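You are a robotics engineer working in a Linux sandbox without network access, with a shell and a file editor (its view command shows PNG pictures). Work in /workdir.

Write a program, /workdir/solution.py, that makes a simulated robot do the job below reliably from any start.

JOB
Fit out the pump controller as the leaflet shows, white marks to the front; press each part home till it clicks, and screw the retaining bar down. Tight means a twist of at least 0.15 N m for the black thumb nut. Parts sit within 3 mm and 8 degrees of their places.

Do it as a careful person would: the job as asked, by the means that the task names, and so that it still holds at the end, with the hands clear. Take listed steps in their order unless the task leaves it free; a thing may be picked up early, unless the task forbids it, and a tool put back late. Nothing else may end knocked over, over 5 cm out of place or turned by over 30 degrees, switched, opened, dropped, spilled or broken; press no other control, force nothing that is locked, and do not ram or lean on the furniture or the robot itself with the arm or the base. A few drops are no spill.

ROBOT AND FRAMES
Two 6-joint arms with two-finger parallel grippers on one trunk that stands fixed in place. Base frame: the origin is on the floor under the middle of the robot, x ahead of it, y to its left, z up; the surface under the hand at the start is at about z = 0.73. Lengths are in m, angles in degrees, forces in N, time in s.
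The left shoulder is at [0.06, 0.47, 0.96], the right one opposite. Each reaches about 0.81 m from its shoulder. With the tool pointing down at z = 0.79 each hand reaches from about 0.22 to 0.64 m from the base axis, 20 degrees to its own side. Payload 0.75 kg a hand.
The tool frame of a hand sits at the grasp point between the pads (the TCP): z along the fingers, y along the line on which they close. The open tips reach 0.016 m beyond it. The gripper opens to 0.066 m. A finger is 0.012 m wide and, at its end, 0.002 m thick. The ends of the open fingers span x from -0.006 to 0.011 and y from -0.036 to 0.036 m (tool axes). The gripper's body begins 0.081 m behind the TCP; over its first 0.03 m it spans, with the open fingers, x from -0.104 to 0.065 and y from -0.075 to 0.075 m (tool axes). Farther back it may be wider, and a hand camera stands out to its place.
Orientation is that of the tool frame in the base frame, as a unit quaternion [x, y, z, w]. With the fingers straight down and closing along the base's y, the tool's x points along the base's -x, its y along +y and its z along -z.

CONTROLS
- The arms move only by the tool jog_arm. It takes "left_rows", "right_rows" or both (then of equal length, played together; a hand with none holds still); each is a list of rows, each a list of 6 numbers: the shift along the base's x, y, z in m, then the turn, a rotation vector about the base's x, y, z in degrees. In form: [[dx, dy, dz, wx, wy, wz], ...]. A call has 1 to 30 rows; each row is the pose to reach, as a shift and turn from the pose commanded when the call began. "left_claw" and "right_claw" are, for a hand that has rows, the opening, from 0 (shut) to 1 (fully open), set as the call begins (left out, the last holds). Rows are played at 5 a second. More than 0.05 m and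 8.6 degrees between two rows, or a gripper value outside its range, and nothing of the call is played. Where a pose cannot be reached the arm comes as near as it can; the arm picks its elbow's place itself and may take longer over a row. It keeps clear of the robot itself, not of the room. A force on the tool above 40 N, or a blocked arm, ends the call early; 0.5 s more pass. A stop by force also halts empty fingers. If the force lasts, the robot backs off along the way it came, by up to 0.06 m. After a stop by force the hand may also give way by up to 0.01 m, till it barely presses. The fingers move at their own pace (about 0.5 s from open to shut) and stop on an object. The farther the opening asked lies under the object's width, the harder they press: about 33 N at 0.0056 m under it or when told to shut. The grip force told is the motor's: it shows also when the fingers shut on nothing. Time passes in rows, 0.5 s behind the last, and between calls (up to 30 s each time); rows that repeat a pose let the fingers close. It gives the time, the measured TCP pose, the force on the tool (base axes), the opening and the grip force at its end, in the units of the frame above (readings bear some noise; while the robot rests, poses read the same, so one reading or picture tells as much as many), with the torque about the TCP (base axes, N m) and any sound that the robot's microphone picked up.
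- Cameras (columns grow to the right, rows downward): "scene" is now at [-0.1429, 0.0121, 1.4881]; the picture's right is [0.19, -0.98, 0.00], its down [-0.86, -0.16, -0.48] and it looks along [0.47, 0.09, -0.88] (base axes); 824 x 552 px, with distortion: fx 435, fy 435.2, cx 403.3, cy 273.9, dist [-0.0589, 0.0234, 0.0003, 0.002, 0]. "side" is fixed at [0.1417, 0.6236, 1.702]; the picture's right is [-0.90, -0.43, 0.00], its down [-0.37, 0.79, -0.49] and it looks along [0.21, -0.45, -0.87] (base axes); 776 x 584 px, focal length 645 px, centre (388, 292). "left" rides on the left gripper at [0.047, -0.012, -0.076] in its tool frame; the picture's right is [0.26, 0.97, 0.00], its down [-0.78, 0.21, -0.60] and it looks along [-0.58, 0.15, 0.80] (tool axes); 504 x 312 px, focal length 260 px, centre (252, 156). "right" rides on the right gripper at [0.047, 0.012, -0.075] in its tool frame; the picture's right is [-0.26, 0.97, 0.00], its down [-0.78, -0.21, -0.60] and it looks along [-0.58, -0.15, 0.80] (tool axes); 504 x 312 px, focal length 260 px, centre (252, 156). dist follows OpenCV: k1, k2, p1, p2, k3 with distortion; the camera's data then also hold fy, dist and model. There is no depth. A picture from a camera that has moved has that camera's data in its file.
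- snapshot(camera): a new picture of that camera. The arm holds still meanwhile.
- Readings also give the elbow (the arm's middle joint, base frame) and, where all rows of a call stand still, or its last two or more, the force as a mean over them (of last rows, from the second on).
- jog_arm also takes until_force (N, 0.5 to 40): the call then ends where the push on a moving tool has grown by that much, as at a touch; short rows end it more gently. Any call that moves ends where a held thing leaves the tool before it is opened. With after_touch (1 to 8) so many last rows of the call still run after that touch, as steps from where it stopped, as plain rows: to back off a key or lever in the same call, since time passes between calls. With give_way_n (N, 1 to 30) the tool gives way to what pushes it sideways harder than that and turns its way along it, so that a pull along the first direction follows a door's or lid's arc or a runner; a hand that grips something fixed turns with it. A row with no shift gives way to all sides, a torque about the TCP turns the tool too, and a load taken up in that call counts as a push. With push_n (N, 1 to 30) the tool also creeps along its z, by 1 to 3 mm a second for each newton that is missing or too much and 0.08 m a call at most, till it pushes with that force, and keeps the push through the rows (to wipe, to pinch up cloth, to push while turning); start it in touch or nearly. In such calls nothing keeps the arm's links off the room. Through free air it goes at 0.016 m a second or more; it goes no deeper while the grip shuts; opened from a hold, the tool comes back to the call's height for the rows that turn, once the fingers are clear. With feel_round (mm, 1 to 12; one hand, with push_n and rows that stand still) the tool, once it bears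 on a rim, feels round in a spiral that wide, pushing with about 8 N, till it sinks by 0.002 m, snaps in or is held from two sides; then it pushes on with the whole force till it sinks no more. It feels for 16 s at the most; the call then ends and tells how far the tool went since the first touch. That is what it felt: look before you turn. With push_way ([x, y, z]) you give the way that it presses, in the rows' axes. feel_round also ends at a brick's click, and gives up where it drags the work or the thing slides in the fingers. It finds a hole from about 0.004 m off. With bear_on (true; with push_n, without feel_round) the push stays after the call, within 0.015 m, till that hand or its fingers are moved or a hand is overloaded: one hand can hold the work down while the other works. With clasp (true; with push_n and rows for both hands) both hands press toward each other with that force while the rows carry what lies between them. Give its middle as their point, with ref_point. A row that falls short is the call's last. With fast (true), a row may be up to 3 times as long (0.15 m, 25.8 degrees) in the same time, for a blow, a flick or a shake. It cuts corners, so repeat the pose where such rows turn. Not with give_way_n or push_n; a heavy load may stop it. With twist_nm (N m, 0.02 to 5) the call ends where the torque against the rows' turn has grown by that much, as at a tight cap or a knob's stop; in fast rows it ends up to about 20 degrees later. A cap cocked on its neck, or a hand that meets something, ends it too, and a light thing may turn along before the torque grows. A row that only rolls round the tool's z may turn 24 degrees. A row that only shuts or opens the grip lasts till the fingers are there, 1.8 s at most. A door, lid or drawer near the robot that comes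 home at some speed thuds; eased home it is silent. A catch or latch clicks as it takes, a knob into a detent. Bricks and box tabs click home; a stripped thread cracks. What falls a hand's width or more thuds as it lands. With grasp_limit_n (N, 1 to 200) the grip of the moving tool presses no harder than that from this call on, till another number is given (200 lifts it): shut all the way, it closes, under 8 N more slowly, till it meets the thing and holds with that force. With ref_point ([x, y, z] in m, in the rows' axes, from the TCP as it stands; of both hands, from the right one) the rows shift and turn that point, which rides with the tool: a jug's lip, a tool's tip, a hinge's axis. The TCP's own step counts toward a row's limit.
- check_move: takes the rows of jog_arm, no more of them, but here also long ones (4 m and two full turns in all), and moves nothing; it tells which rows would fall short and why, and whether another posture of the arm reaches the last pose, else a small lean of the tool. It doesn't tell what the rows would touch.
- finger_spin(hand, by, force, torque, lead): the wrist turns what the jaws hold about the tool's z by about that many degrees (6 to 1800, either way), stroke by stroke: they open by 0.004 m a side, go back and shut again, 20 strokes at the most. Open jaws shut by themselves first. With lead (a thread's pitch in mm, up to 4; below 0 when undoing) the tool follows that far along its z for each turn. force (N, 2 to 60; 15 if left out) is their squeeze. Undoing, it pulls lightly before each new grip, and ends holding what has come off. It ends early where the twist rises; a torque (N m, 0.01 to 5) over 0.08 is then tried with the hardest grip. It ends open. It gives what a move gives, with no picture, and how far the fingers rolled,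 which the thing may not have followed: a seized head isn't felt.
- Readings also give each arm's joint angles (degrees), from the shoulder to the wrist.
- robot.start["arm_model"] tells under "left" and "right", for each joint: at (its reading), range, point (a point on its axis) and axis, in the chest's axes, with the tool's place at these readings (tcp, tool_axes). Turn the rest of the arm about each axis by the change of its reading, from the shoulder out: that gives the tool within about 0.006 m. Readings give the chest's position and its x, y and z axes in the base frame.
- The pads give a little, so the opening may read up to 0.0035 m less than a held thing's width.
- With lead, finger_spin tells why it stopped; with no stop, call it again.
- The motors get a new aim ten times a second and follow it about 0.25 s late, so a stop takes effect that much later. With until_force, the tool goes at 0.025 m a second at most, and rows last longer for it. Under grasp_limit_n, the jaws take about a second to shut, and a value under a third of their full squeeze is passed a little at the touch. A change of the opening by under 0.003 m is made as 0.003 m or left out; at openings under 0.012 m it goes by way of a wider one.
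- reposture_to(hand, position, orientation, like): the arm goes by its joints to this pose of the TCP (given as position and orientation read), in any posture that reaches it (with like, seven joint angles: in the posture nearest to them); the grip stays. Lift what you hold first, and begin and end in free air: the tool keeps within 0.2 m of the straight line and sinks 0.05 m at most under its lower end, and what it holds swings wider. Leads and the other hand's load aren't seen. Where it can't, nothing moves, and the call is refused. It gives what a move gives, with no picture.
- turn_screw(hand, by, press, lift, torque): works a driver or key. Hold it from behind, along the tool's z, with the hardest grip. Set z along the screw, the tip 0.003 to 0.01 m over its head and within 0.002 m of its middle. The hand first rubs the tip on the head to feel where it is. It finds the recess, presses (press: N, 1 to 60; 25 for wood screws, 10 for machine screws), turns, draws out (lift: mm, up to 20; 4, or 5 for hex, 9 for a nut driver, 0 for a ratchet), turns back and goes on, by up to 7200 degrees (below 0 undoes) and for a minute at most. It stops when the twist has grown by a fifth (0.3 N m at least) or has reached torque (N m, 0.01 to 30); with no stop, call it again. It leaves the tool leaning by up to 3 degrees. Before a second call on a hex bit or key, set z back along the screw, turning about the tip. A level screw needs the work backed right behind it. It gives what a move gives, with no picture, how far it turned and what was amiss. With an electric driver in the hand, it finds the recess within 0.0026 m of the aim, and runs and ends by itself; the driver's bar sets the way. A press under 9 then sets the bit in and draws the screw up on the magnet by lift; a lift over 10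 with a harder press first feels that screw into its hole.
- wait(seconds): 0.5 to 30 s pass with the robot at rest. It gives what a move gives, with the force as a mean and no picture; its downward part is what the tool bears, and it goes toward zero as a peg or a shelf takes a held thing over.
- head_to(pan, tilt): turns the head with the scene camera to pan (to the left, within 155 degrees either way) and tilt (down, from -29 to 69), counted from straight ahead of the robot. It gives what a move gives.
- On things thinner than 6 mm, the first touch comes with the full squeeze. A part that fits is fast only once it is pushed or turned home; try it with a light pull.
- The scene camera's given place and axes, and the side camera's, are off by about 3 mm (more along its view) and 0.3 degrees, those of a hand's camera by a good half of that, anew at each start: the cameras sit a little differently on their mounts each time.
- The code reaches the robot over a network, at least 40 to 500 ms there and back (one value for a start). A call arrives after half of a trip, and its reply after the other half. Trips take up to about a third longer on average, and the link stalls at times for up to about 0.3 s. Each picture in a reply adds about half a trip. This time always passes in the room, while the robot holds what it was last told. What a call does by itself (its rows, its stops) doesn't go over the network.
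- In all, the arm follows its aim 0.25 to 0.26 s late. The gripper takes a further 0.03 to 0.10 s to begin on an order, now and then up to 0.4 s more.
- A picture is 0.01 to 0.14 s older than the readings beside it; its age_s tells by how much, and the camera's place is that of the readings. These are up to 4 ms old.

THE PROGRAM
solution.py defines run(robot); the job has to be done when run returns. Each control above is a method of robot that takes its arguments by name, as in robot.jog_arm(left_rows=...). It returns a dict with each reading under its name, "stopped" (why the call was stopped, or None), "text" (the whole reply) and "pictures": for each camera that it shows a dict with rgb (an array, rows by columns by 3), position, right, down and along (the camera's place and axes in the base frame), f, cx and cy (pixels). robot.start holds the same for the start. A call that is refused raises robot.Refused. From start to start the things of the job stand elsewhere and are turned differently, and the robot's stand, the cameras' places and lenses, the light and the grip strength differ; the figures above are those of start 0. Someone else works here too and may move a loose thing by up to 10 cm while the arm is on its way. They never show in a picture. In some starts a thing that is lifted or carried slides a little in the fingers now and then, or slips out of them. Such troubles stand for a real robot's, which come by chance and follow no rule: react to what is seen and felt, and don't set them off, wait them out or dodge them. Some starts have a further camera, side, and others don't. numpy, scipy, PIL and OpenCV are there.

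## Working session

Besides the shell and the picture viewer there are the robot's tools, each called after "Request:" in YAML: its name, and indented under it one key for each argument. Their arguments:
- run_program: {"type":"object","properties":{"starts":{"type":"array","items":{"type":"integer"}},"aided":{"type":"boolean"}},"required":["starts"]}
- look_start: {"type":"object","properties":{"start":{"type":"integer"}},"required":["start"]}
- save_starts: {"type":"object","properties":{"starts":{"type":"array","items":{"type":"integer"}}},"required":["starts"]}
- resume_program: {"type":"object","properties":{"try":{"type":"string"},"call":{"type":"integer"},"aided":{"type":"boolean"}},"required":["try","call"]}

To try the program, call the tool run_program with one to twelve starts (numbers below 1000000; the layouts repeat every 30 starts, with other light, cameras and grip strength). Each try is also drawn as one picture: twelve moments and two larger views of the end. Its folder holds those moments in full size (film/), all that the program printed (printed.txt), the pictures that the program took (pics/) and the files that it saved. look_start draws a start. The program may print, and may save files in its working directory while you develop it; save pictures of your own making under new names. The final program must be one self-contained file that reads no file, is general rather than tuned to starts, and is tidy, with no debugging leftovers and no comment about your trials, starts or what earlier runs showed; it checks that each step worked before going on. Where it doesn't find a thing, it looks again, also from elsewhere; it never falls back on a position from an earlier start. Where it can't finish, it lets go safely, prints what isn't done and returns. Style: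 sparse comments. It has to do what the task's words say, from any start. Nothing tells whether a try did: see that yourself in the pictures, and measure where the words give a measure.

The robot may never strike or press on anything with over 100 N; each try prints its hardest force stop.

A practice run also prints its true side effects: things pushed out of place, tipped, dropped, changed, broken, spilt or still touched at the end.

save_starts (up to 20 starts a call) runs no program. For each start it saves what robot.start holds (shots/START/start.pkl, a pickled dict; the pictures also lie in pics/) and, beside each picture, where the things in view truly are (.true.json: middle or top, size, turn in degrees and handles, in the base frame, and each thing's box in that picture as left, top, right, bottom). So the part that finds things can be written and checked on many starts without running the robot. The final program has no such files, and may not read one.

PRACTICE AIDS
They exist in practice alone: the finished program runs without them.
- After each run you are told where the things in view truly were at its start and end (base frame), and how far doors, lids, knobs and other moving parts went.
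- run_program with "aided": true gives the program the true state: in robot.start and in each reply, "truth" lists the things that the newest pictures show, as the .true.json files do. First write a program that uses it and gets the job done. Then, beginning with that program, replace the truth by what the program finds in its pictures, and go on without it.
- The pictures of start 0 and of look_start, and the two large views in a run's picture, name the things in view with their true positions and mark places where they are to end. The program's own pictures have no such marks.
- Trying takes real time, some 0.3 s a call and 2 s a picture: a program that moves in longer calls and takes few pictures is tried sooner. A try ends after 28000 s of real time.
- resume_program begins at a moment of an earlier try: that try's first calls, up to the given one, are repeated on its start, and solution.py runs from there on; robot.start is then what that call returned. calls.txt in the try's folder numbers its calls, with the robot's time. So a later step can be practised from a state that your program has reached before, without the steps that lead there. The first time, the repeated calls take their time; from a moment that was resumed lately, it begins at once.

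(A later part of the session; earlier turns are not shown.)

```bash
cd /workdir && cat src/ORDER && wc -l src/*.py && cat src/solids.py
```

```text
kin solids place arm parts find fallen base plan work fit nuts main
   329 src/arm.py
   276 src/base.py
    74 src/fallen.py
   191 src/find.py
   163 src/fit.py
   143 src/kin.py
   100 src/main.py
    95 src/nuts.py
   121 src/parts.py
    55 src/place.py
    87 src/plan.py
   289 src/solids.py
   121 src/work.py
  2044 total


class Solid:
    """The convex hull of some corners (mm); weight tells how much its edges count in a fit."""

    def __init__(self, corners, colour, weight=1.):
        self.corners, self.colour, self.weight = np.asarray(corners, float), np.array(colour, float), weight
        hull = ConvexHull(self.corners)
        faces = hull.equations * [1, 1, 1, -1]
        kind = (faces[:, :3] @ faces[:, :3].T > .9999).argmax(1)
        self.planes = faces[np.unique(kind)]
        self.edges = [np.delete(s, k) for i, s in enumerate(hull.simplices) for k, j in enumerate(hull.neighbors[i])
                      if j > i and kind[i] != kind[j]]


def prism(outline, z0, z1, colour, weight=1.):
    return Solid([(x, y, z) for z in (z0, z1) for x, y in outline], colour, weight)


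def oblong(x0, x1, y0, y1):
    return [(x0, y0), (x1, y0), (x1, y1), (x0, y1)]


def box(x0, x1, y0, y1, z0, z1, colour, weight=1.):
    return prism(oblong(x0, x1, y0, y1), z0, z1, colour, weight)


def disc(x, y, r, n):
    a = np.arange(n) * 2 * np.pi / n
    return np.c_[x + r * np.cos(a), y + r * np.sin(a)]


def ring(outer, inner, z0, z1, colour, weight=1.):
    return [prism([outer[i - 1], outer[i], inner[i], inner[i - 1]], z0, z1, colour, weight) for i in range(len(outer))]


class Model:
    """Solids given in mm, kept in m, with points along their edges."""

    def __init__(self, solids, spacing=1.5):
        self.solids = solids
        most = max(len(s.planes) for s in solids)
        self.planes = np.array([np.vstack([s.planes] + [s.planes[:1]] * (most - len(s.planes))) for s in solids]) * [1, 1, 1, .001]
        self.low = np.array([s.corners.min(0) for s in solids]) / 1000
        self.high = np.array([s.corners.max(0) for s in solids]) / 1000
        self.colours = np.array([s.colour for s in solids])
        self.corners = np.vstack([s.corners for s in solids]) / 1000
        first = np.cumsum([0] + [len(s.corners) for s in solids])
        rows = []
        for k, s in enumerate(solids):
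            for a, b in s.edges if s.weight else ():
                n = int(np.linalg.norm(s.corners[a] - s.corners[b]) / spacing)
                rows += [(a + first[k], b + first[k], (i + .5) / n, s.weight, k) for i in range(n)]
        rows = np.array(rows).reshape(-1, 5)
        self.ends, self.along, self.weights, self.owner = rows[:, :2].astype(int), rows[:, 2], rows[:, 3], rows[:, 4].astype(int)
        a, b = self.corners[self.ends[:, 0]], self.corners[self.ends[:, 1]]
        self.points, self.tangents = a + (b - a) * self.along[:, None], unit(b - a)

    def cast(self, origin, rays):
        """Distance, solid and face normal of the first thing each ray meets."""
        depth, which, normal = np.full(len(rays), np.inf), np.full(len(rays), -1), np.zeros((len(rays), 3))
        step = 1 / np.where(np.abs(rays) < 1e-9, 1e-9, rays).astype('f4')
        near, far = np.float32(0), np.float32(np.inf)
        for k in range(3):
            a = np.outer(step[:, k], (self.low[:, k] - origin[k]).astype('f4'))
            b = np.outer(step[:, k], (self.high[:, k] - origin[k]).astype('f4'))
            near, far = np.maximum(near, np.minimum(a, b)), np.minimum(far, np.maximum(a, b))
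        i, j = np.nonzero(near <= far)
        rate = np.einsum('nfk,nk->nf', self.planes[j, :, :3], rays[i])
        rate[np.abs(rate) < 1e-12] = 1e-12
        t = (self.planes[..., 3] - self.planes[..., :3] @ origin)[j] / rate
        enter = np.where(rate < 0, t, -np.inf)
        face, t0 = enter.argmax(1), enter.max(1)
        hit = np.flatnonzero((t0 < np.where(rate > 0, t, np.inf).min(1)) & (t0 > 0))
        hit = hit[np.argsort(-t0[hit])]
        depth[i[hit]], which[i[hit]], normal[i[hit]] = t0[hit], j[hit], self.planes[j[hit], face[hit], :3]
        return depth, which, normal

    def distance(self, points, within):
        """A lower bound of each point's distance to the model, below zero inside it."""
        p = points.reshape(-1, 3)
        d = np.full(len(p), within)
        x, y, z = np.ascontiguousarray(p.T)
        for k in np.flatnonzero(np.all((self.low < p.max(0) + within) & (self.high > p.min(0) - within), 1)):
            low, high = self.low[k] - within, self.high[k] + within
            i = np.flatnonzero((z < high[2]) & (y > low[1]) & (y < high[1]) & (x > low[0]) & (x < high[0]))
            d[i] = np.minimum(d[i], (self.planes[k, :, :3] @ p[i].T - self.planes[k, :, 3:]).max(0))
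        return d.reshape(points.shape[:-1])

    def skin(self, spacing):
        """Points about this far apart (mm) on the model's surface."""
        points = [self.corners]
        for s in self.solids:
            for a, b, c in s.corners[ConvexHull(s.corners).simplices]:
                n = int(max(norm(a - b), norm(b - c), norm(c - a)) / spacing * 2) + 1
                u, v = grid(np.arange(n + 1), np.arange(n + 1))
                points.append((a + np.outer(u, b - a) / n + np.outer(v, c - a) / n)[u + v <= n] * MM)
        points = np.vstack(points)
        points = points[self.distance(points, MM) > -.1 * MM]
        outermost = points[np.argsort(-norm(points - points.mean(0)))]
        return outermost[np.unique(np.floor(outermost / (spacing * MM)), axis=0, return_index=True)[1]]


class Picture:
    def __init__(self, data):
        self.rgb = np.asarray(data['rgb'])[..., :3]
        self.told = pose(data['position'], Rotation.from_matrix(np.array([data['right'], data['down'], data['along']]).T).as_matrix())
        self.f = np.array([data['f'], data.get('fy', data['f'])])
        self.centre = np.array([data['cx'], data['cy']]) - .5
        self.dist = np.asarray(data.get('dist', np.zeros(5)), float)
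        self.size = np.array(self.rgb.shape[1::-1])
        self.tone = cv2.GaussianBlur(np.sqrt(self.rgb.astype('f4') + 6) * 16, (0, 0), .6)
        self.hidden = np.zeros(self.rgb.shape[:2], bool)
        self.blurs = {}

    def blurred(self, width):
        if width not in self.blurs:
            self.blurs[width] = cv2.GaussianBlur(self.tone, (0, 0), width)
        return self.blurs[width]

    def cover(self, model, T, margin):
        """The pixels that a model takes up, widened by a margin."""
        mask = np.zeros(self.rgb.shape[:2], 'u1')
        for s in model.solids:
            px = np.clip(self.pixels(apply(T, s.corners * MM)), -2e4, 2e4)
            cv2.fillConvexPoly(mask, cv2.convexHull(np.rint(px * 16).astype('i4')), 1, shift=4)
        return cv2.dilate(mask, cv2.getStructuringElement(cv2.MORPH_ELLIPSE, (2 * margin + 1,) * 2)) > 0

    def warp(self, u):
        k1, k2, p1, p2, k3 = self.dist
        x, y = u[..., 0], u[..., 1]
        r = np.minimum(x * x + y * y, 2.5)
        g = 1 + r * (k1 + r * (k2 + r * k3))
        return np.stack([x * g + 2 * p1 * x * y + p2 * (r + 2 * x * x), y * g + p1 * (r + 2 * y * y) + 2 * p2 * x * y], -1)

    def pixels(self, q):
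        """Pixels of points given in the camera's own axes."""
        u = q[..., :2] / np.maximum(q[..., 2:], 1e-4)
        return (self.warp(u) if self.dist.any() else u) * self.f + self.centre

    def rays(self, px):
        goal = u = (np.asarray(px, float) - self.centre) / self.f
        for _ in range(8 * int(self.dist.any())):
            u = u + goal - self.warp(u)
        return unit(np.concatenate([u, np.ones_like(u[..., :1])], -1))

    def shows(self, px, margin=2):
        inside = np.all((px > margin) & (px < self.size - 1 - margin), -1)
        at = np.clip(np.rint(px), 0, self.size - 1).astype(int)
        return inside & ~self.hidden[at[..., 1], at[..., 0]]

    def sample(self, px, image=None):
        image = self.tone if image is None else image
        flat = np.asarray(px, 'f4').reshape(-1, 2)
        rows = np.vstack([flat, np.zeros((-len(flat) % 256 or 256, 2), 'f4')]).reshape(-1, 256, 2)
        got = cv2.remap(image, rows, None, cv2.INTER_LINEAR, borderMode=cv2.BORDER_REPLICATE)
        return got.reshape(-1, *image.shape[2:])[:len(flat)].reshape(np.shape(px)[:-1] + image.shape[2:])


def trace(things, rays):
    """Casts camera rays at (model, pose in the camera) pairs: depth, colour, normal, thing."""
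    depth, colour = np.full(len(rays), np.inf), np.full((len(rays), 3), np.nan)
    normal, thing = np.zeros((len(rays), 3)), np.full(len(rays), -1)
    for k, (model, T) in enumerate(things):
        d, which, n = model.cast(inv(T)[:3, 3], rays @ T[:3, :3])
        m = d < depth
        depth[m], colour[m], normal[m], thing[m] = d[m], model.colours[which[m]], n[m] @ T[:3, :3].T, k
    return depth, colour, normal, thing


LW, CW = 1, .4


class Outline:
    """The visible edge points of the first of some things, with the colour step across each."""

    def __init__(self, pic, things, most=900):
        model, T = things[0]
        q = apply(T, model.points)
        px = pic.pixels(q)
        way = pic.pixels(q + model.tangents @ T[:3, :3].T * .001) - px
        length = norm(way)
        i = np.flatnonzero((q[:, 2] > .02) & pic.shows(px, 3) & (length > 1e-3))
        share, extent = np.cumsum(length[i] * np.sqrt(model.weights[i])), length ** LW / np.mean(length[i] ** LW) if len(i) else length
        if len(i) > 3 * most:
            i, extent = i[np.unique(np.searchsorted(share, np.linspace(0, share[-1], 3 * most)))], np.ones(len(px))
        across = way[i, ::-1] * [1, -1] / length[i, None]
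        d, c, n, _ = (v.reshape(2, len(i), *v.shape[1:]) for v in trace(things, pic.rays(np.vstack([px[i] - .25 * across, px[i] + .25 * across]))))
        far = norm(q[i])
        slack = .0006 + far * .004
        seen = (d.min(0) > far - slack) & (d.min(0) < far + 2 * slack)
        step = np.sqrt(c[1] + 6) * 16 - np.sqrt(c[0] + 6) * 16
        same = norm(step) < 1
        seen &= ~(same & (np.sum(n[0] * n[1], 1) > .8))
        self.index, self.px, self.across = i[seen], px[i][seen], across[seen]
        self.step, self.crease = np.nan_to_num(step[seen]), same[seen]
        self.points = model.points[self.index]
        self.weights = model.weights[self.index] * np.where(self.crease, CW, 1.) * extent[self.index]

    def response(self, slope):
        """How well colour slopes (points, ..., 3) suit the expected steps; hue counts more than brightness."""
        trust = np.clip((norm(self.step) - 25) / 50, 0, .9).reshape((-1,) + (1,) * (slope.ndim - 2))
        signed = np.einsum('n...c,nc->n...', slope, unit(self.step - .7 * self.step.mean(1, keepdims=True) + 1e-6))
        return trust * np.maximum(signed, 0) + (1 - trust) * norm(slope)

    def peaks(self, pic, span):
        """Offsets across each edge point at which the picture has an edge, and their strengths."""
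        s = np.arange(-span - 1.5, span + 1.6, .5)
        at = self.px[:, None] + s[:, None] * self.across[:, None]
        v = pic.sample(at)
        r = self.response(v[:, 3:] - v[:, :-3]) * pic.shows(at[:, 3:], 0) * pic.shows(at[:, :-3], 0)
        a, b, c = r[:, :-2], r[:, 1:-1], r[:, 2:]
        top = (b > a) & (b >= c) & (b > 5)
        offset = (s[3:] + s[:-3])[1:-1] / 2 + .25 * (a - c) / np.minimum(a - 2 * b + c, -1e-6) * top
        return offset, top * b ** 2 / (b ** 2 + 18 ** 2)


def pull(offset, strength, shift, width):
    """The offset that each edge point is drawn to, and how firmly."""
    w = strength ** 2 * np.exp(-.5 * ((offset - shift[:, None]) / width) ** 2)
    total = w.sum(1)
    return (w * offset).sum(1) / (total + 1e-9), total / (total + .15)


def edge_rates(pic, T, outline):
    """Change of each edge point's offset with a twist of the thing."""
    moved = pic.pixels(apply(T @ screw(np.eye(6) * 1e-5), outline.points)) - pic.pixels(apply(T, outline.points))
    return np.einsum('knc,nc->nk', moved, outline.across) / 1e-5


def search(pic, things, spread, keep=1):
    """Poses of the first thing, within a covariance, at which its edges roughly suit the picture."""
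    T = things[0][1]
    edges = Outline(pic, things, most=110)
    if len(edges.px) < 12:
        return [T]
    root = np.linalg.cholesky(spread)
    J = edge_rates(pic, T, edges) @ root
    sizes, ways = np.linalg.eigh(J.T @ J / len(J))
    sizes = np.sqrt(np.maximum(sizes, 1e-6))
    best, reach = np.zeros((1, 6)), np.full(6, 1.2)
    for blur in (4, 2.4, 1.4)[int(np.sum(sizes.max() < np.array([8, 3]))):]:
        count = int(np.clip(np.prod(1 + 2 * reach * sizes / blur) * 4, 200, 14000 if len(best) == 1 else 3000))
        u = np.repeat(best, count // len(best), 0)
        u = np.vstack([best, u + rng.normal(size=u.shape) * reach * np.clip(sizes / blur * 2, .3, 1)])
        score = []
        for some in np.array_split(u, len(u) // 1000 + 1):
            px = pic.pixels(apply(T @ screw(some @ (root @ ways).T), edges.points)).transpose(1, 0, 2)
            step = edges.across[:, None] * blur
            r = edges.response(pic.sample(px + step, pic.blurred(blur)) - pic.sample(px - step, pic.blurred(blur)))
            score.append(edges.weights @ np.where(pic.shows(px), r / (r + 25), .15) / edges.weights.sum())
        score, chosen = np.concatenate(score) - .002 * norm(u) ** 2, []
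        for _ in range(keep if blur < 2 else 3 * keep):
            chosen.append(u[score.argmax()])
            score[norm((u - chosen[-1]) * sizes) < 1.5 * blur] -= 1
        best, reach = np.array(chosen), np.minimum(reach, blur / sizes * .7)
    return list(T @ screw(best @ (root @ ways).T))


class Fit:
    """A thing's pose in a camera, drawn to the picture's edges from `start` and held by a guess and its covariance."""

    def __init__(self, pic, things, spread, start=None, spans=(4, 2.5, 2), edges_of=Outline):
        model, guess = things[0]
        self.pose, self.score, self.length, self.knowledge = guess if start is None else start, 0, 0, np.zeros((6, 6))
        for span in spans:
            edges = edges_of(pic, [(model, self.pose)] + things[1:])
            if len(edges.px) < 12:
                self.score = 0
                break
            offset, strength = edges.peaks(pic, span)
            J, away, d = edge_rates(pic, self.pose, edges), unscrew(inv(guess) @ self.pose), np.zeros(6)
            self.length = len(np.unique(np.rint(edges.px / 4), axis=0)) * 3
            weights = edges.weights * min(self.length / 5, 150) / len(J)
            for width in np.geomspace(span / 1.5, max(.7, span / 4), 5):
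                drawn, firm = pull(offset, strength, J @ d, width)
                self.knowledge, push = J.T @ (J * (firm * weights)[:, None]), J.T @ (firm * weights * drawn)
                d = np.linalg.solve(self.knowledge + inv(spread), push - np.linalg.solve(spread, away))
            self.pose = self.pose @ screw(d)
            self.score = pull(offset, strength, J @ d, .7)[1] @ weights / weights.sum()
        away = unscrew(inv(guess) @ self.pose)
        self.surprise = away @ np.linalg.solve(spread, away)
        self.noise = inv(self.knowledge + inv(doubt(100, 30)))
        self.measured = self.pose @ screw(self.noise @ np.linalg.solve(spread, away))


def best_fit(pic, things, spread, keep=2):
    fits = [Fit(pic, things, spread, start) for start in search(pic, things, spread, keep) + [None]]
    return max(fits, key=lambda f: f.score - .002 * f.surprise)
```

```bash
cd /workdir && cat src/fit.py
```

```text
def swung(point, x, y, roll, pitch):
    """A turn (degrees) about a point, with a level shift (mm)."""
    return pose(point + np.array([x, y, 0]) * MM, rot(X, roll) @ rot(Y, pitch)) @ pose(-point)


@contextlib.contextmanager
def shunning(arm, thing, T):
    """Notes a tool pose as one to avoid if the arm has trouble getting there."""
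    try:
        yield
    except Trouble:
        thing.shunned.append((arm, T))
        raise


class Fitter(Handler):
    """Puts the parts in their places."""

    def fetch(self, thing):
        """Takes a thing, regripping it as needed, and holds it over its seat; gives the arm."""
        for _ in range(25):
            if self.busy and self.busy.thing and thing.kind.racked and (self.busy.grasp @ self.busy.hold)[2, 3] > .008:
                with contextlib.suppress(Lost, Trouble):
                    self.grip_deeper(self.busy)
            if not any(arm.thing for arm in self.arms.values()):
                self.find(thing)
            arm, hold, width, P, is_seat = Planner(self, thing).next_step()
            with contextlib.suppress(Lost), shunning(arm, thing, (P if arm.thing else thing.pose) @ hold):
                if not arm.thing:
                    self.pick(arm, thing, hold, width)
                elif not is_seat:
                    self.set_down(arm, P)
                else:
                    thing.lean = pose(R=rot(Y, -np.arcsin(P[2, 0]) / DEG))
                    thing.seat = P @ inv(thing.lean)
                    arm.travel(self.over(arm, thing.kind.entry + .018), self.room())
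                    if self.study(arm) < 3:
                        return arm
        raise Trouble('the %s could not be taken to its place' % thing.name)

    def over(self, arm, height, offset=pose()):
        """The tool's pose that holds the thing this high over its seat."""
        return shifted(arm.thing.seat @ offset @ arm.thing.lean, Z * height) @ inv(arm.grasp)

    def height(self, arm):
        tips = arm.thing.kind.tips
        return (apply(arm.tool @ arm.grasp, tips) - apply(arm.thing.seat, tips))[:, 2].max()

    def aside(self, arm):
        tips = arm.thing.kind.tips
        return norm((apply(arm.tool @ arm.grasp, tips) - apply(arm.thing.seat, tips))[:, :2]).max()

    def line_up(self, arm, height, offset, within=.5):
        self.hold_still(arm, lambda: self.over(arm, height, offset), within)

    def bear(self, arm, force):
        """Presses the held thing straight down, righting it about its tip."""
        seat, tip = arm.thing.seat, arm.thing.kind.tips.mean(0)
        upright = shifted(seat, apply(arm.tool @ arm.grasp, tip) - apply(seat, tip))
        return arm.bear(upright @ inv(arm.grasp), force, apply(arm.grasp, tip))

    def into_socket(self, arm, offset):
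        """Brings a plug's tip into its socket and pushes it down; tells whether it is in."""
        entry = arm.thing.kind.entry
        self.line_up(arm, entry + .003, offset)
        arm.glide(self.over(arm, entry - .004, offset), step=2)
        self.bear(arm, 8)
        for reach in 2, 1.5:
            if self.height(arm) > entry - .0033 and not arm.clicks:
                self.doubt_frame(2)
                arm.feel(reach, 12)
                self.bear(arm, 18)
        if self.height(arm) < entry - .0033:
            self.push(arm)
        self.bear(arm, 0)
        self.study(arm)
        return arm.clicks or (self.height(arm) < entry - .0015 and self.aside(arm) < .0025)

    def into_slot(self, arm, offset):
        """Dips a card's front corner between the guides, rights the card against the front one and pushes it down."""
        entry, corner = arm.thing.kind.entry, arm.thing.kind.tips[0]
        self.line_up(arm, entry + .008, offset @ swung(corner, 3, 0, 0, -5), 1)
        steps = (-4, 3, -5), (-4.5, -2.3, -5), (-6, -2.3, -2.5), (-8, -2, 0), (-11, 0, 0)
        way = [self.over(arm, entry + z * MM, offset @ swung(corner, x, 0, 0, pitch)) for z, x, pitch in steps]
        arm.follow(arm.sense.joints(np.array(way)), step=2.5, turn=1)
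        self.study(arm)
        if self.height(arm) > entry - .005:
            return False
        for x, y, roll in (0, 0, 0), (-2, 1.5, 0), (0, 0, 1.5), (2, -1.5, 0), (0, 0, -1.5), (-3, 0, 1), (3, 0, -1), (0, 0, 0):
            offset = swung(Z * .035, x, y, roll, 0)
            arm.glide(self.over(arm, .012, offset), step=4)
            arm.glide(self.over(arm, 0, offset), step=2)
            self.push(arm)
            if arm.clicks or self.height(arm) < .0025:
                break
        self.bear(arm, 0)
        self.study(arm)
        return arm.clicks or self.height(arm) < .007

    def push(self, arm):
        """Pushes the held thing down, harder and harder, until it clicks."""
        force = 18
        self.doubt_frame(1)
        for _ in range(12):
            before = self.height(arm)
            if arm.clicks or force > (34 if before < .008 else 26) or self.bear(arm, force):
                break
            force += 8 * (before - self.height(arm) < .8 * MM)

    def rise(self, pic, thing):
        """How far a thing stands proud of its seat in a picture, or None if it is not on the seat."""
        fits = [part_fit(pic, thing.kind, T, self.scenery(thing), doubt([.3, .3, 1.5], [1.2, 1.2, .7]) + carried(inv(T), pic.spread), (4, 2.5, 2))
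                for T in shifted(thing.seat, np.outer(np.arange(0, thing.kind.highest, .002), Z))]
        fit = self.last_fit = max(fits, key=lambda f: f.score - .003 * f.surprise)
        return max((fit.on_board - thing.seat)[2, 3], 0) if fit.score > .35 else None

    def standing(self, arm, thing):
        """How far a placed thing stands proud of its seat, seen from where the hand is or else from near by; None if it is not there."""
        for distance in (0,) * (arm is self.busy) + (.08, .12):
            if distance:
                self.use(arm)
                self.view(arm, apply(thing.seat, thing.kind.centre), distance + thing.kind.radius)
            pic = self.look(arm)
            rise = self.rise(pic, thing)
            if rise is not None:
                thing.pose = shifted(thing.seat, Z * rise)
                return rise
        if not pic.placed or thing.caught:
            raise Trouble('the %s cannot be seen in its place' % thing.name)
        thing.placed = False
        self.check(pic, thing)

    def poke(self, arm, thing, forces):
        """Presses on a thing's top with the shut fingers."""
        top, tip = apply(thing.pose, thing.kind.top), np.array([PAD_X, 0, TIP])
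        T = pose(top + Z * .025 - LEANS @ tip, LEANS)
        low = shifted(T, -Z * .032)
        T = T[(np.minimum(arm.slack(T), arm.slack(low)) > 2) & (arm.clearance(low, self.room(thing), 0) > .003)]
        arm.claw(0)
        over = self.go_to_any(arm, T[np.argsort(np.abs(arm.sense.joints(T) - arm.q).max(1) + 8 * T[:, 2, 2])], self.room(), .004)
        self.look(arm)
        arm.glide(shifted(over, -Z * .019))
        arm.settle(shifted(over, -Z * .019), 1, 2, tip[None])
        arm.glide(shifted(over, -Z * .026), step=2)
        self.doubt_frame(1)
        for force in forces:
            if arm.bear(shifted(over, Z * (arm.tool - over)[2, 3]), force, tip) or arm.clicks:
                break
        arm.glide(over, step=4)
        arm.claw(.05)
        arm.settle(arm.tool, 0, 1)

    def press_home(self, arm, thing):
        """Makes sure that a thing that stands in its socket is home; tells whether it is."""
        for forces in (12, 24, 31, 36), (20, 34, 48), (20, 34, 60), None:
            rise = self.standing(arm, thing)
            if arm.clicks and (rise or 0) < .006:
                return True
            if rise is None or not forces:
                return rise is not None and rise < .0012
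            self.poke(arm, thing, forces)
```

```bash
cd /workdir && cat src/work.py src/main.py src/parts.py
```

```text
class Handler(Bench):
    """Picks things up and sets them down."""

    def way_out(self, arm, T, thing, gap):
        """The direction in which the hand gets clear of a thing: back along the fingers, or more upright where that is not free."""
        ways = unit(np.outer([0, .5, 1.5, 50], Z) - T[:3, 2])
        poses, room = shifted(T, ways[:, None] * np.linspace(.2, 1, 5)[:, None] * BACK_OFF), self.room(thing)
        free = np.minimum(arm.clearance(poses, room, gap).min(1), arm.clearance(poses[:, -1], room, max(gap, .05)))
        return ways[np.argmax(np.minimum(free, .004) - .002 * (arm.slack(poses[:, -1]) < 0))]

    def pick(self, arm, thing, hold, width):
        """Grips and lifts a thing; where it is not as expected, only what is known of it changes."""
        self.use(arm)
        planned, gap = thing.pose, thing.kind.opening(width)
        way = self.way_out(arm, planned @ hold, thing, gap)
        backs = np.outer(np.arange(.02, .07, .003), way)
        back = backs[np.argmax(arm.clearance(shifted(planned @ hold, backs), Room([(thing.kind.model, planned)]), 0) > .003)]
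        arm.travel(shifted(planned @ hold, way * max(BACK_OFF, norm(back) + .012)), self.room(), max(gap, .05))
        if not self.check(self.look(arm), thing):
            return
        if gap_between(planned @ hold, thing.pose @ hold)[0] > 6 or gap_between(planned, thing.pose)[1] > 6:
            return
        T = thing.pose @ hold
        arm.glide(shifted(T, back), claw=gap)
        arm.settle(shifted(T, back), 1.5, 2)
        stopped = arm.glide(T, step=6)
        if not stopped:
            arm.settle(T, 1.5, 1)
            off = unscrew(inv(T) @ arm.tool)
            arm.claw(0, grasp_limit_n=200)
        if stopped or not -5 * MM < arm.gap - width < 1.5 * MM:
            self.let_go(arm, thing, gap)
            thing.rough = True
            thing.shunned.append((arm, T))
            return
        arm.thing, arm.hold, arm.grasp, arm.width = thing, hold, inv(hold @ screw(off * [1, 0, 1, 0, 1, 0])), width
        thing.pose, thing.doubts = None, 0
        arm.glide(shifted(arm.tool, Z * thing.kind.lift))
        self.study(arm, thing.kind.flips)

    def study(self, arm, flips=()):
        """Measures how the thing sits in the fingers; tells by how far (mm) it has moved in them."""
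        thing, before = arm.thing, arm.grasp
        pic = self.look(arm)

        def fit_near(grasp, shift, turn, *options):
            spread = carried(inv(grasp) @ pose([PAD_X, 0, .01]), doubt(shift, turn))
            return part_fit(pic, thing.kind, pic.place @ inv(arm.sense.mount) @ grasp, self.scenery(thing), spread, *options)

        firm = fit_near(before, [.6, .4, .6], [.7, .8, .7], (5, 3, 2))
        slides = np.outer([0, .008, .016][:3 if thing.kind.racked and firm.score < .45 else 1], -arm.tool[2, :3])
        loose = max((fit_near(grasp, [4, .5, 4], [2, 9, 2]) for grasp in shifted(before, slides)), key=lambda f: f.score)
        fit = firm if firm.score - .003 * firm.surprise > loose.score - .05 else loose
        if flips:
            fit.merit = max(fit.merit, loose.merit) + .03
            flipped = [fit_near(arm.sense.mount @ fit.pose @ flip, [2.5, .5, 2.5], [2, 3, 2]) for flip in flips]
            fit, thing.votes = right_way(thing.votes, [fit] + flipped)
        self.last_fit, self.both = fit, (firm, loose)
        arm.grasp = arm.sense.mount @ fit.pose
        if thing.kind is NUT:  # its knurled outline tells its distance less well than the place at which it was gripped
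            sight = unit((arm.grasp - arm.sense.mount)[:3, 3])
            along, moved = np.array([sight, (arm.grasp - before)[:3, 3]]) @ before[:3, :3] * [1, 1, .5]
            arm.grasp = shifted(arm.grasp, -sight * (along @ moved) / (along @ along))
        return norm(apply(arm.grasp, thing.kind.model.corners) - apply(before, thing.kind.model.corners)).max() / MM

    def grip_deeper(self, arm):
        """Stands a card that has slid in the fingers on the board beside the rack, and slides the fingers down it again."""
        P = np.array([T @ pose(y * Y) for T in arm.thing.stands for y in (-.014, .014)])
        P = P[(arm.clearance(P @ arm.hold, self.room(), arm.width + .004) > MM) & (arm.slack(P @ arm.hold) > 1)]
        T = shifted(P, Z * .012) @ inv(arm.grasp)
        over = self.go_to_any(arm, T[np.argsort(np.sum(gap_between(arm.tool, T), 0))], self.room(), .003)
        if not arm.glide(shifted(over, -Z * .018), step=3):
            arm.glide(shifted(over, -Z * .012) @ arm.grasp @ arm.hold, step=4, claw=arm.width + .003)
            arm.claw(0)
            arm.grasp = inv(arm.hold)
        arm.glide(shifted(arm.tool, Z * .03))
        self.study(arm)

    def release(self, arm, thing, gap, distance):
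        arm.claw(gap)
        if arm.thing:
            arm.thing, thing.pose = None, arm.tool @ arm.grasp
        arm.glide(shifted(arm.tool, self.way_out(arm, arm.tool, thing, gap) * distance))

    def let_go(self, arm, thing, gap):
        """Opens the fingers, backs off and looks where the thing is now."""
        self.release(arm, thing, gap, BACK_OFF)
        self.check(self.look(arm), thing)

    def set_down(self, arm, P):
        thing = arm.thing
        arm.travel(shifted(P, Z * thing.kind.lift) @ inv(arm.grasp), self.room())
        if self.study(arm) > 3:
            return
        hover, *stages = (.026, .013, -.0015) if thing.kind.racked else (.005, -.0015)
        if thing.kind.racked:
            self.hold_still(arm, lambda: shifted(P, Z * hover) @ inv(arm.grasp), .6)
        T = P @ inv(arm.grasp)
        headroom = self.room().headroom(apply(T, hand_points(thing.kind.opening(arm.width), *EDGES)), 0)[0]
        T = shifted(T, Z * np.clip(MM - headroom, 0, FALL))
        if not thing.kind.racked:
            arm.glide(shifted(T, Z * hover))
            arm.settle(shifted(T, Z * hover), 1.2, 2)
        if any(arm.glide(shifted(T, Z * height), step=2.5) or (arm.tool - T)[2, 3] > max(height, 0) + .004 for height in stages):
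            arm.glide(shifted(T, Z * thing.kind.lift))
            thing.stops = []
            thing.shunned.append((arm, T))
            return
        self.let_go(arm, thing, thing.kind.opening(arm.width))

    def hold_still(self, arm, goal, within):
        """Brings the tool to goal(), which depends on how the thing is held, as exactly as the camera tells."""
        arm.glide(goal())
        for _ in range(4):
            self.study(arm)
            before = arm.reply
            arm.settle(goal(), within, 2, apply(arm.grasp, arm.thing.kind.tips))
            if arm.reply is before:
                return


class Job(Finisher):
    """The steps of the leaflet."""

    def install(self, thing):
        """Brings a thing to its seat and makes it fast there, trying again where that fails."""
        fasten = {BAR: self.lies_home, NUT: self.screw_down}.get(thing.kind, self.press_home)
        arm, troubles = None, 0
        for attempt in range(16):
            try:
                arm = arm if thing.placed else self.place(thing, attempt)
                if thing.placed and fasten(arm, thing):
                    thing.pose, thing.placed, thing.done = thing.seat, True, True
                    return self.rebuild()
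                thing.placed = False
            except Lost:
                pass
            except (Trouble, self.robot.Refused):
                troubles += 1
                if troubles > 4:
                    raise
                thing.rough |= not thing.placed
                self.recover()
        raise Trouble('the %s did not go in' % thing.name)

    def place(self, thing, attempt):
        """One try at getting a thing into its socket or slot, or onto its studs; gives the arm."""
        insert = self.onto_studs if thing.kind.drop else self.into_slot if thing.kind.racked else self.into_socket
        arm = self.fetch(thing)
        arm.clicks = 0
        try:
            entered = insert(arm, pose(rng.normal(size=3) * [1, 1, 0] * .6 * MM * (attempt > 1)))
        except Lost:  # it may have fallen into its place
            entered, thing.pose = True, thing.seat
        if entered:
            self.release(arm, thing, thing.kind.opening(arm.width), .03)
            arm.settle(arm.tool, 0, 1)
            thing.placed = True
            return arm
        thing.shunned.append((arm, self.over(arm, 0)))
        self.lift_off(arm)
        if attempt % 4 == 3:
            thing.votes *= 0
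            self.put_away(arm)
            self.recover()

    def lift_off(self, arm):
        entry = arm.thing.kind.entry
        arm.glide(shifted(arm.tool, Z * (entry + .012 - min(self.height(arm), entry))), step=4)
        self.study(arm)

    def back_off(self):
        """Raises the hand in use a little."""
        if self.busy:
            self.busy.glide(shifted(self.busy.tool, Z * .03))

    def recover(self):
        """Gets the arms out of the way and makes sure where the frame stands."""
        with contextlib.suppress(Trouble, Lost, self.robot.Refused):
            self.back_off()
            self.overview(15)

    def put_away(self, arm):
        """Sets the held thing down at a free place."""
        planner = Planner(self, arm.thing)
        places = planner.places(600)
        costs = planner.rate(places, np.arange(len(planner.holds)) == len(planner.holds) - 1, 50, FALL)[:, planner.arms.index(arm), -1]
        for k in np.argsort(costs)[:5]:
            if arm.thing and np.isfinite(costs[k]):
                with contextlib.suppress(Trouble, Lost):
                    self.set_down(arm, places[k])

    def work(self):
        self.set_up()
        for thing in sorted(self.things, key=lambda t: t.sure):
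            if not thing.stands:
                with contextlib.suppress(Trouble):
                    self.find(thing)
        for thing in self.things:
            self.install(thing)

    def clear_hands(self):
        if self.busy and self.busy.thing:
            self.put_away(self.busy)
        with contextlib.suppress(Trouble, Lost, self.robot.Refused):
            self.use(None)
        with contextlib.suppress(Lost, self.robot.Refused):
            self.back_off()


def run(robot):
    job = Job(robot)
    try:
        job.work()
    except (Trouble, robot.Refused) as trouble:
        print('Stopped: %s.' % trouble)
    job.clear_hands()
    left = [thing.name for thing in job.things if not thing.done]
    print('Not done: %s.' % ', '.join(left) if left else 'All parts are fitted and both nuts are tight.')


PAD_X, TIP = 3.8 * MM, 15.15 * MM
UPRIGHT, ON_FRONT, ON_BACK, ON_LEFT, ON_RIGHT, ON_TOP = np.eye(3), rot(Y, -90), rot(Y, 90), rot(X, -90), rot(X, 90), rot(X, 180)


class Kind:
    """A part's shape in its seated axes, the faces it may rest on with their oddness, and the ways to grip it."""

    def __init__(self, solids, centre, faces, grips, depths, yaws=np.arange(0, 360, 15), lift=.03, spare=.011, seat_tilt=22, likenesses=(0,), leans=(0,),
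                 entry=.0083, drop=0, racked=False, tips=((0, 0, -8.3),), flips=(X, Y, Z)):
        self.model, self.centre, self.faces, self.yaws = Model(solids), np.array(centre) * MM, faces, yaws
        self.lift, self.spare, self.seat_tilt = lift, spare, seat_tilt
        self.goals = np.array([pose(R=rot(Z, yaw) @ rot(Y, lean)) for yaw in likenesses for lean in leans])
        liking = np.array([3 if R is UPRIGHT else odd == 0 for R, odd in faces])
        self.liking = liking / liking.sum()
        self.skin = self.model.skin(6)
        self.top = Z * self.model.high[:, 2].max()
        self.radius = norm(self.skin - self.centre).max()
        self.flips = [pose(self.centre + .002 * Z, rot(axis, 180)) @ pose(-self.centre - .002 * Z) for axis in flips]
        self.highest = .011 if racked else entry - .001
        self.grips, self.depths, self.entry, self.drop, self.racked, self.tips = grips, depths, entry, drop, racked, np.array(tips) * MM

    def holds(self):
        """Tool poses in the part's axes, with the width gripped and a cost for each."""
        poses, widths, costs = [], [], []
        for axis, point, width, cost in self.grips:
            side, angle, depth = grid([-1, 1], np.arange(0, 360, 5), np.arange(len(self.depths)))
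            y, z = np.outer(side, axis), rot(axis, angle) @ (X if axis is Z else -Z)
            T = pose(np.array(point) * MM, np.stack([np.cross(y, z), y, z], -1))
            T = T @ pose(np.outer(np.array(self.depths)[depth] * MM - TIP, Z) - PAD_X * X)
            free = self.model.distance(apply(T, hand_points((width + 4) * MM)), MM).min(-1) > 0
            poses += [T[free]]
            widths += [width * MM] * free.sum()
            costs += [cost + (depth[free] / (len(self.depths) - 1)) ** 2 * 2.5]
        return np.concatenate(poses), np.array(widths), np.concatenate(costs)

    def aspects(self):
        """For many ways of looking at the part: the way, some points seen, their solids and their weights."""
        aspects = []
        for way in unit(rng.normal(size=(500, 3))):
            eye = self.centre + .27 * way
            rays = unit(np.cross(way, rng.uniform(-1, 1, (4000, 3))) * self.radius - .27 * way)
            depth, solid, _ = self.model.cast(eye, rays)
            hits = np.flatnonzero(solid >= 0)
            odds = np.bincount(solid[hits])[solid[hits]] ** -.5
            some = rng.choice(hits, 90, p=odds / odds.sum())
            aspects.append((way, (eye + rays[some] * depth[some, None]).astype('f4'), solid[some], np.full(90, odds.sum() / 90)))
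        return [np.array(column) for column in zip(*aspects)]

    def opening(self, width):
        return min(width + self.spare, OPEN)

    def resting(self, R, place):
        """Poses turned by R with the centre over a place and the lowest point at its height."""
        corners = (self.model.corners - self.centre) @ np.swapaxes(R, -1, -2)
        return pose(place - R @ self.centre - corners[..., 2:].min(-2) * Z, R)


def plug_kind(colour):
    solids = [box(-7.7, 7.7, -15.35, 15.35, 0, 17.6, colour), prism(keyed(0, 0, 4, 9, 12.05), -8.3, 0, colour),
              box(-8.2, -4.4, -14.7, 14.7, 11.4, 17.95, (215, 215, 215))]
    solids += [prism(disc(2.1, y, 2.5, 6), 16.6, 18, (200, 200, 200)) for y in (-11.45, -3.8, 3.8, 11.45)]
    faces = [(ON_FRONT, 0), (UPRIGHT, .02), (ON_BACK, .04), (ON_TOP, .05), (ON_LEFT, .05), (ON_RIGHT, .05)]
    return Kind(solids, (0, 0, 7.5), faces, [(Y, (0, 0, 9.5), 31, 0), (X, (0, 0, 9.5), 16, .5), (Z, (0, 0, 4.8), 26, 6)], (7, 5, 3))


def card_kind(colour):
    solids = [box(-50, 50, -.9, .9, 8, 88, (35, 80, 50)), box(-36, 20, -.9, .9, 0, 8, (150, 120, 40), weight=.5),
              box(-30, 21.8, -6.8, 6.8, 84.5, 105.8, colour), box(-30.4, -20.8, -7.4, 7.4, 92.2, 106.8, WHITE)]
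    grips = [(Y, (x, 0, 96), 14, cost) for x, cost in ((-4, 0), (-13, .5), (9, .5))] + [(X, (-4.4, 0, 99), 52, 6)]
    return Kind(solids, (-1, 0, 58), [(rot(X, 86.2), 0), (rot(X, -86.2), 0)], grips, (9, 6), lift=.075, entry=.0537, racked=True,
                tips=[(-50, 0, 8), (50, 0, 8)], flips=[Z])


AMBER, STEEL = (185, 135, 60), (185, 185, 190)
RELAY = Kind([box(-10.2, 10.2, -13.75, 13.75, 5.1, 34.6, AMBER), box(-10.35, 10.35, -13.9, 13.9, 0, 5.1, BLACK),
              prism(keyed(0, 0, 6.1, 7, 10.1), -8.2, 0, METAL), box(-10.6, -5, -8, 8, 29, 35.2, WHITE, weight=.5)], (0, 0, 15),
             [(ON_FRONT, 0), (UPRIGHT, .02), (ON_BACK, .04), (ON_TOP, .05), (ON_LEFT, .05), (ON_RIGHT, .05)],
             [(Y, (0, 0, 18), 28, 0), (X, (0, 0, 18), 21, .5), (Z, (0, 0, 13.2), 43, 6)], (8, 5.5, 3))
FINS = [box(-19.1, 28.2, y - 1, y + 1, *z, colour, weight) for y in np.linspace(-18.25, 18.25, 7)
        for z, colour, weight in (((44.5, 54.75), (140, 140, 145), .08), ((54.75, 54.85), (210, 210, 212), .25))]
SUPPLY = Kind([box(-28.75, 28.75, -19.5, 19.5, 0, 44.5, STEEL), prism(keyed(0, 0, 20, 9, 12), -8.2, 0, BLACK),
               box(-29.5, -20.9, -12.2, 12.2, 29.9, 45.2, WHITE, weight=.7)] + FINS, (0, 0, 24),
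              [(ON_LEFT, 0), (UPRIGHT, .02), (ON_RIGHT, .02), (ON_FRONT, .05), (ON_BACK, .05), (ON_TOP, .05)],
              [(Y, (0, 0, 25), 40, 0), (X, (0, 0, 25), 58, 1)] + [(X, (0, y, z), 58, 5) for y in (-9, 9) for z in (13, 37)], (10, 6, 3))
BAR = Kind([box(-9, 9, -102, 102, 0, 8, (215, 215, 220))] + [prism(disc(0, y, 3.2, 8), -.05, 8.05, BLACK) for y in (-92, 92)], (0, 0, 4),
           [(UPRIGHT, 0), (ON_FRONT, .05)], [(X, (0, y, 4), 18, (y / 30) ** 2) for y in range(-96, 97, 16)], (4.5, 3), np.arange(0, 180, 5),
           spare=.005, seat_tilt=40, likenesses=(0, 180), leans=(0, -3, 3, -6, 6), entry=.02, drop=.006,
           tips=[(0, -92, 0), (0, 92, 0)], flips=())
NUT = Kind([prism(disc(0, 0, 11.3, 20), 0, 13.7, (55, 55, 58)), prism(disc(0, 0, 2.7, 8), -.05, 13.75, (10, 10, 10))], (0, 0, 7),
           [(UPRIGHT, 0)] + [(rot(Z, a) @ ON_FRONT, .05) for a in range(0, 180, 15)],
           [(rot(Z, a) @ Y, (0, 0, 8), 23, 0) for a in range(0, 180, 15)], (5, 3), np.zeros(1), spare=.009, seat_tilt=25, entry=.012, drop=.004, tips=[(0, 0, 0)], flips=())


class Thing:
    """A part, where it belongs and what is known of where it is."""

    def __init__(self, name, kind, look, seat, stands=()):
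        self.name, self.kind, self.look, self.seat, self.stands = name, kind, look, pose(np.array(seat) * MM), stands
        self.pose, self.rough, self.merit, self.votes = None, True, 0, np.zeros(1 + len(kind.flips))
        self.last_seen, self.ruled_out, self.stops, self.shunned, self.doubts = None, [], [], [], 0
        self.sure = .95 if look == 'grey' else .75  # plain grey is easily mistaken, so its fit has to be better
        self.lean, self.placed, self.caught, self.done = pose(), False, False, False

    @property
    def centre(self):
        return apply(self.pose, self.kind.centre)


def kit():
    """The parts in the order of the leaflet."""
    rack = [pose(np.array([25, y, 0]) * MM, rot(Z, yaw)) for y in RACK_Y for yaw in (0, 180)]
    return ([Thing(name + ' plug', plug_kind(colour), name, (-55, y, RIM)) for (name, colour), y in zip(PLUGS.items(), (-75, -135))]
            + [Thing(name + ' relay', RELAY, 'amber', (x, -142, RIM)) for name, x in (('rear', 52.2), ('front', 0))]
            + [Thing('supply module', SUPPLY, 'steel', (28.1, -80, RIM))]
            + [Thing(name + ' card', card_kind(colour), 'card', (0, SLOT_Y[name], 26), rack) for name, colour in CARDS.items()]
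            + [Thing('retaining bar', BAR, 'bar', (38, 64, POST_TOP), [pose([-.105, .31, .0118])])]
            + [Thing(name + ' thumb nut', NUT, 'black', (x, y, POST_TOP + 8)) for name, (x, y) in zip(('left', 'right'), POSTS)])
```

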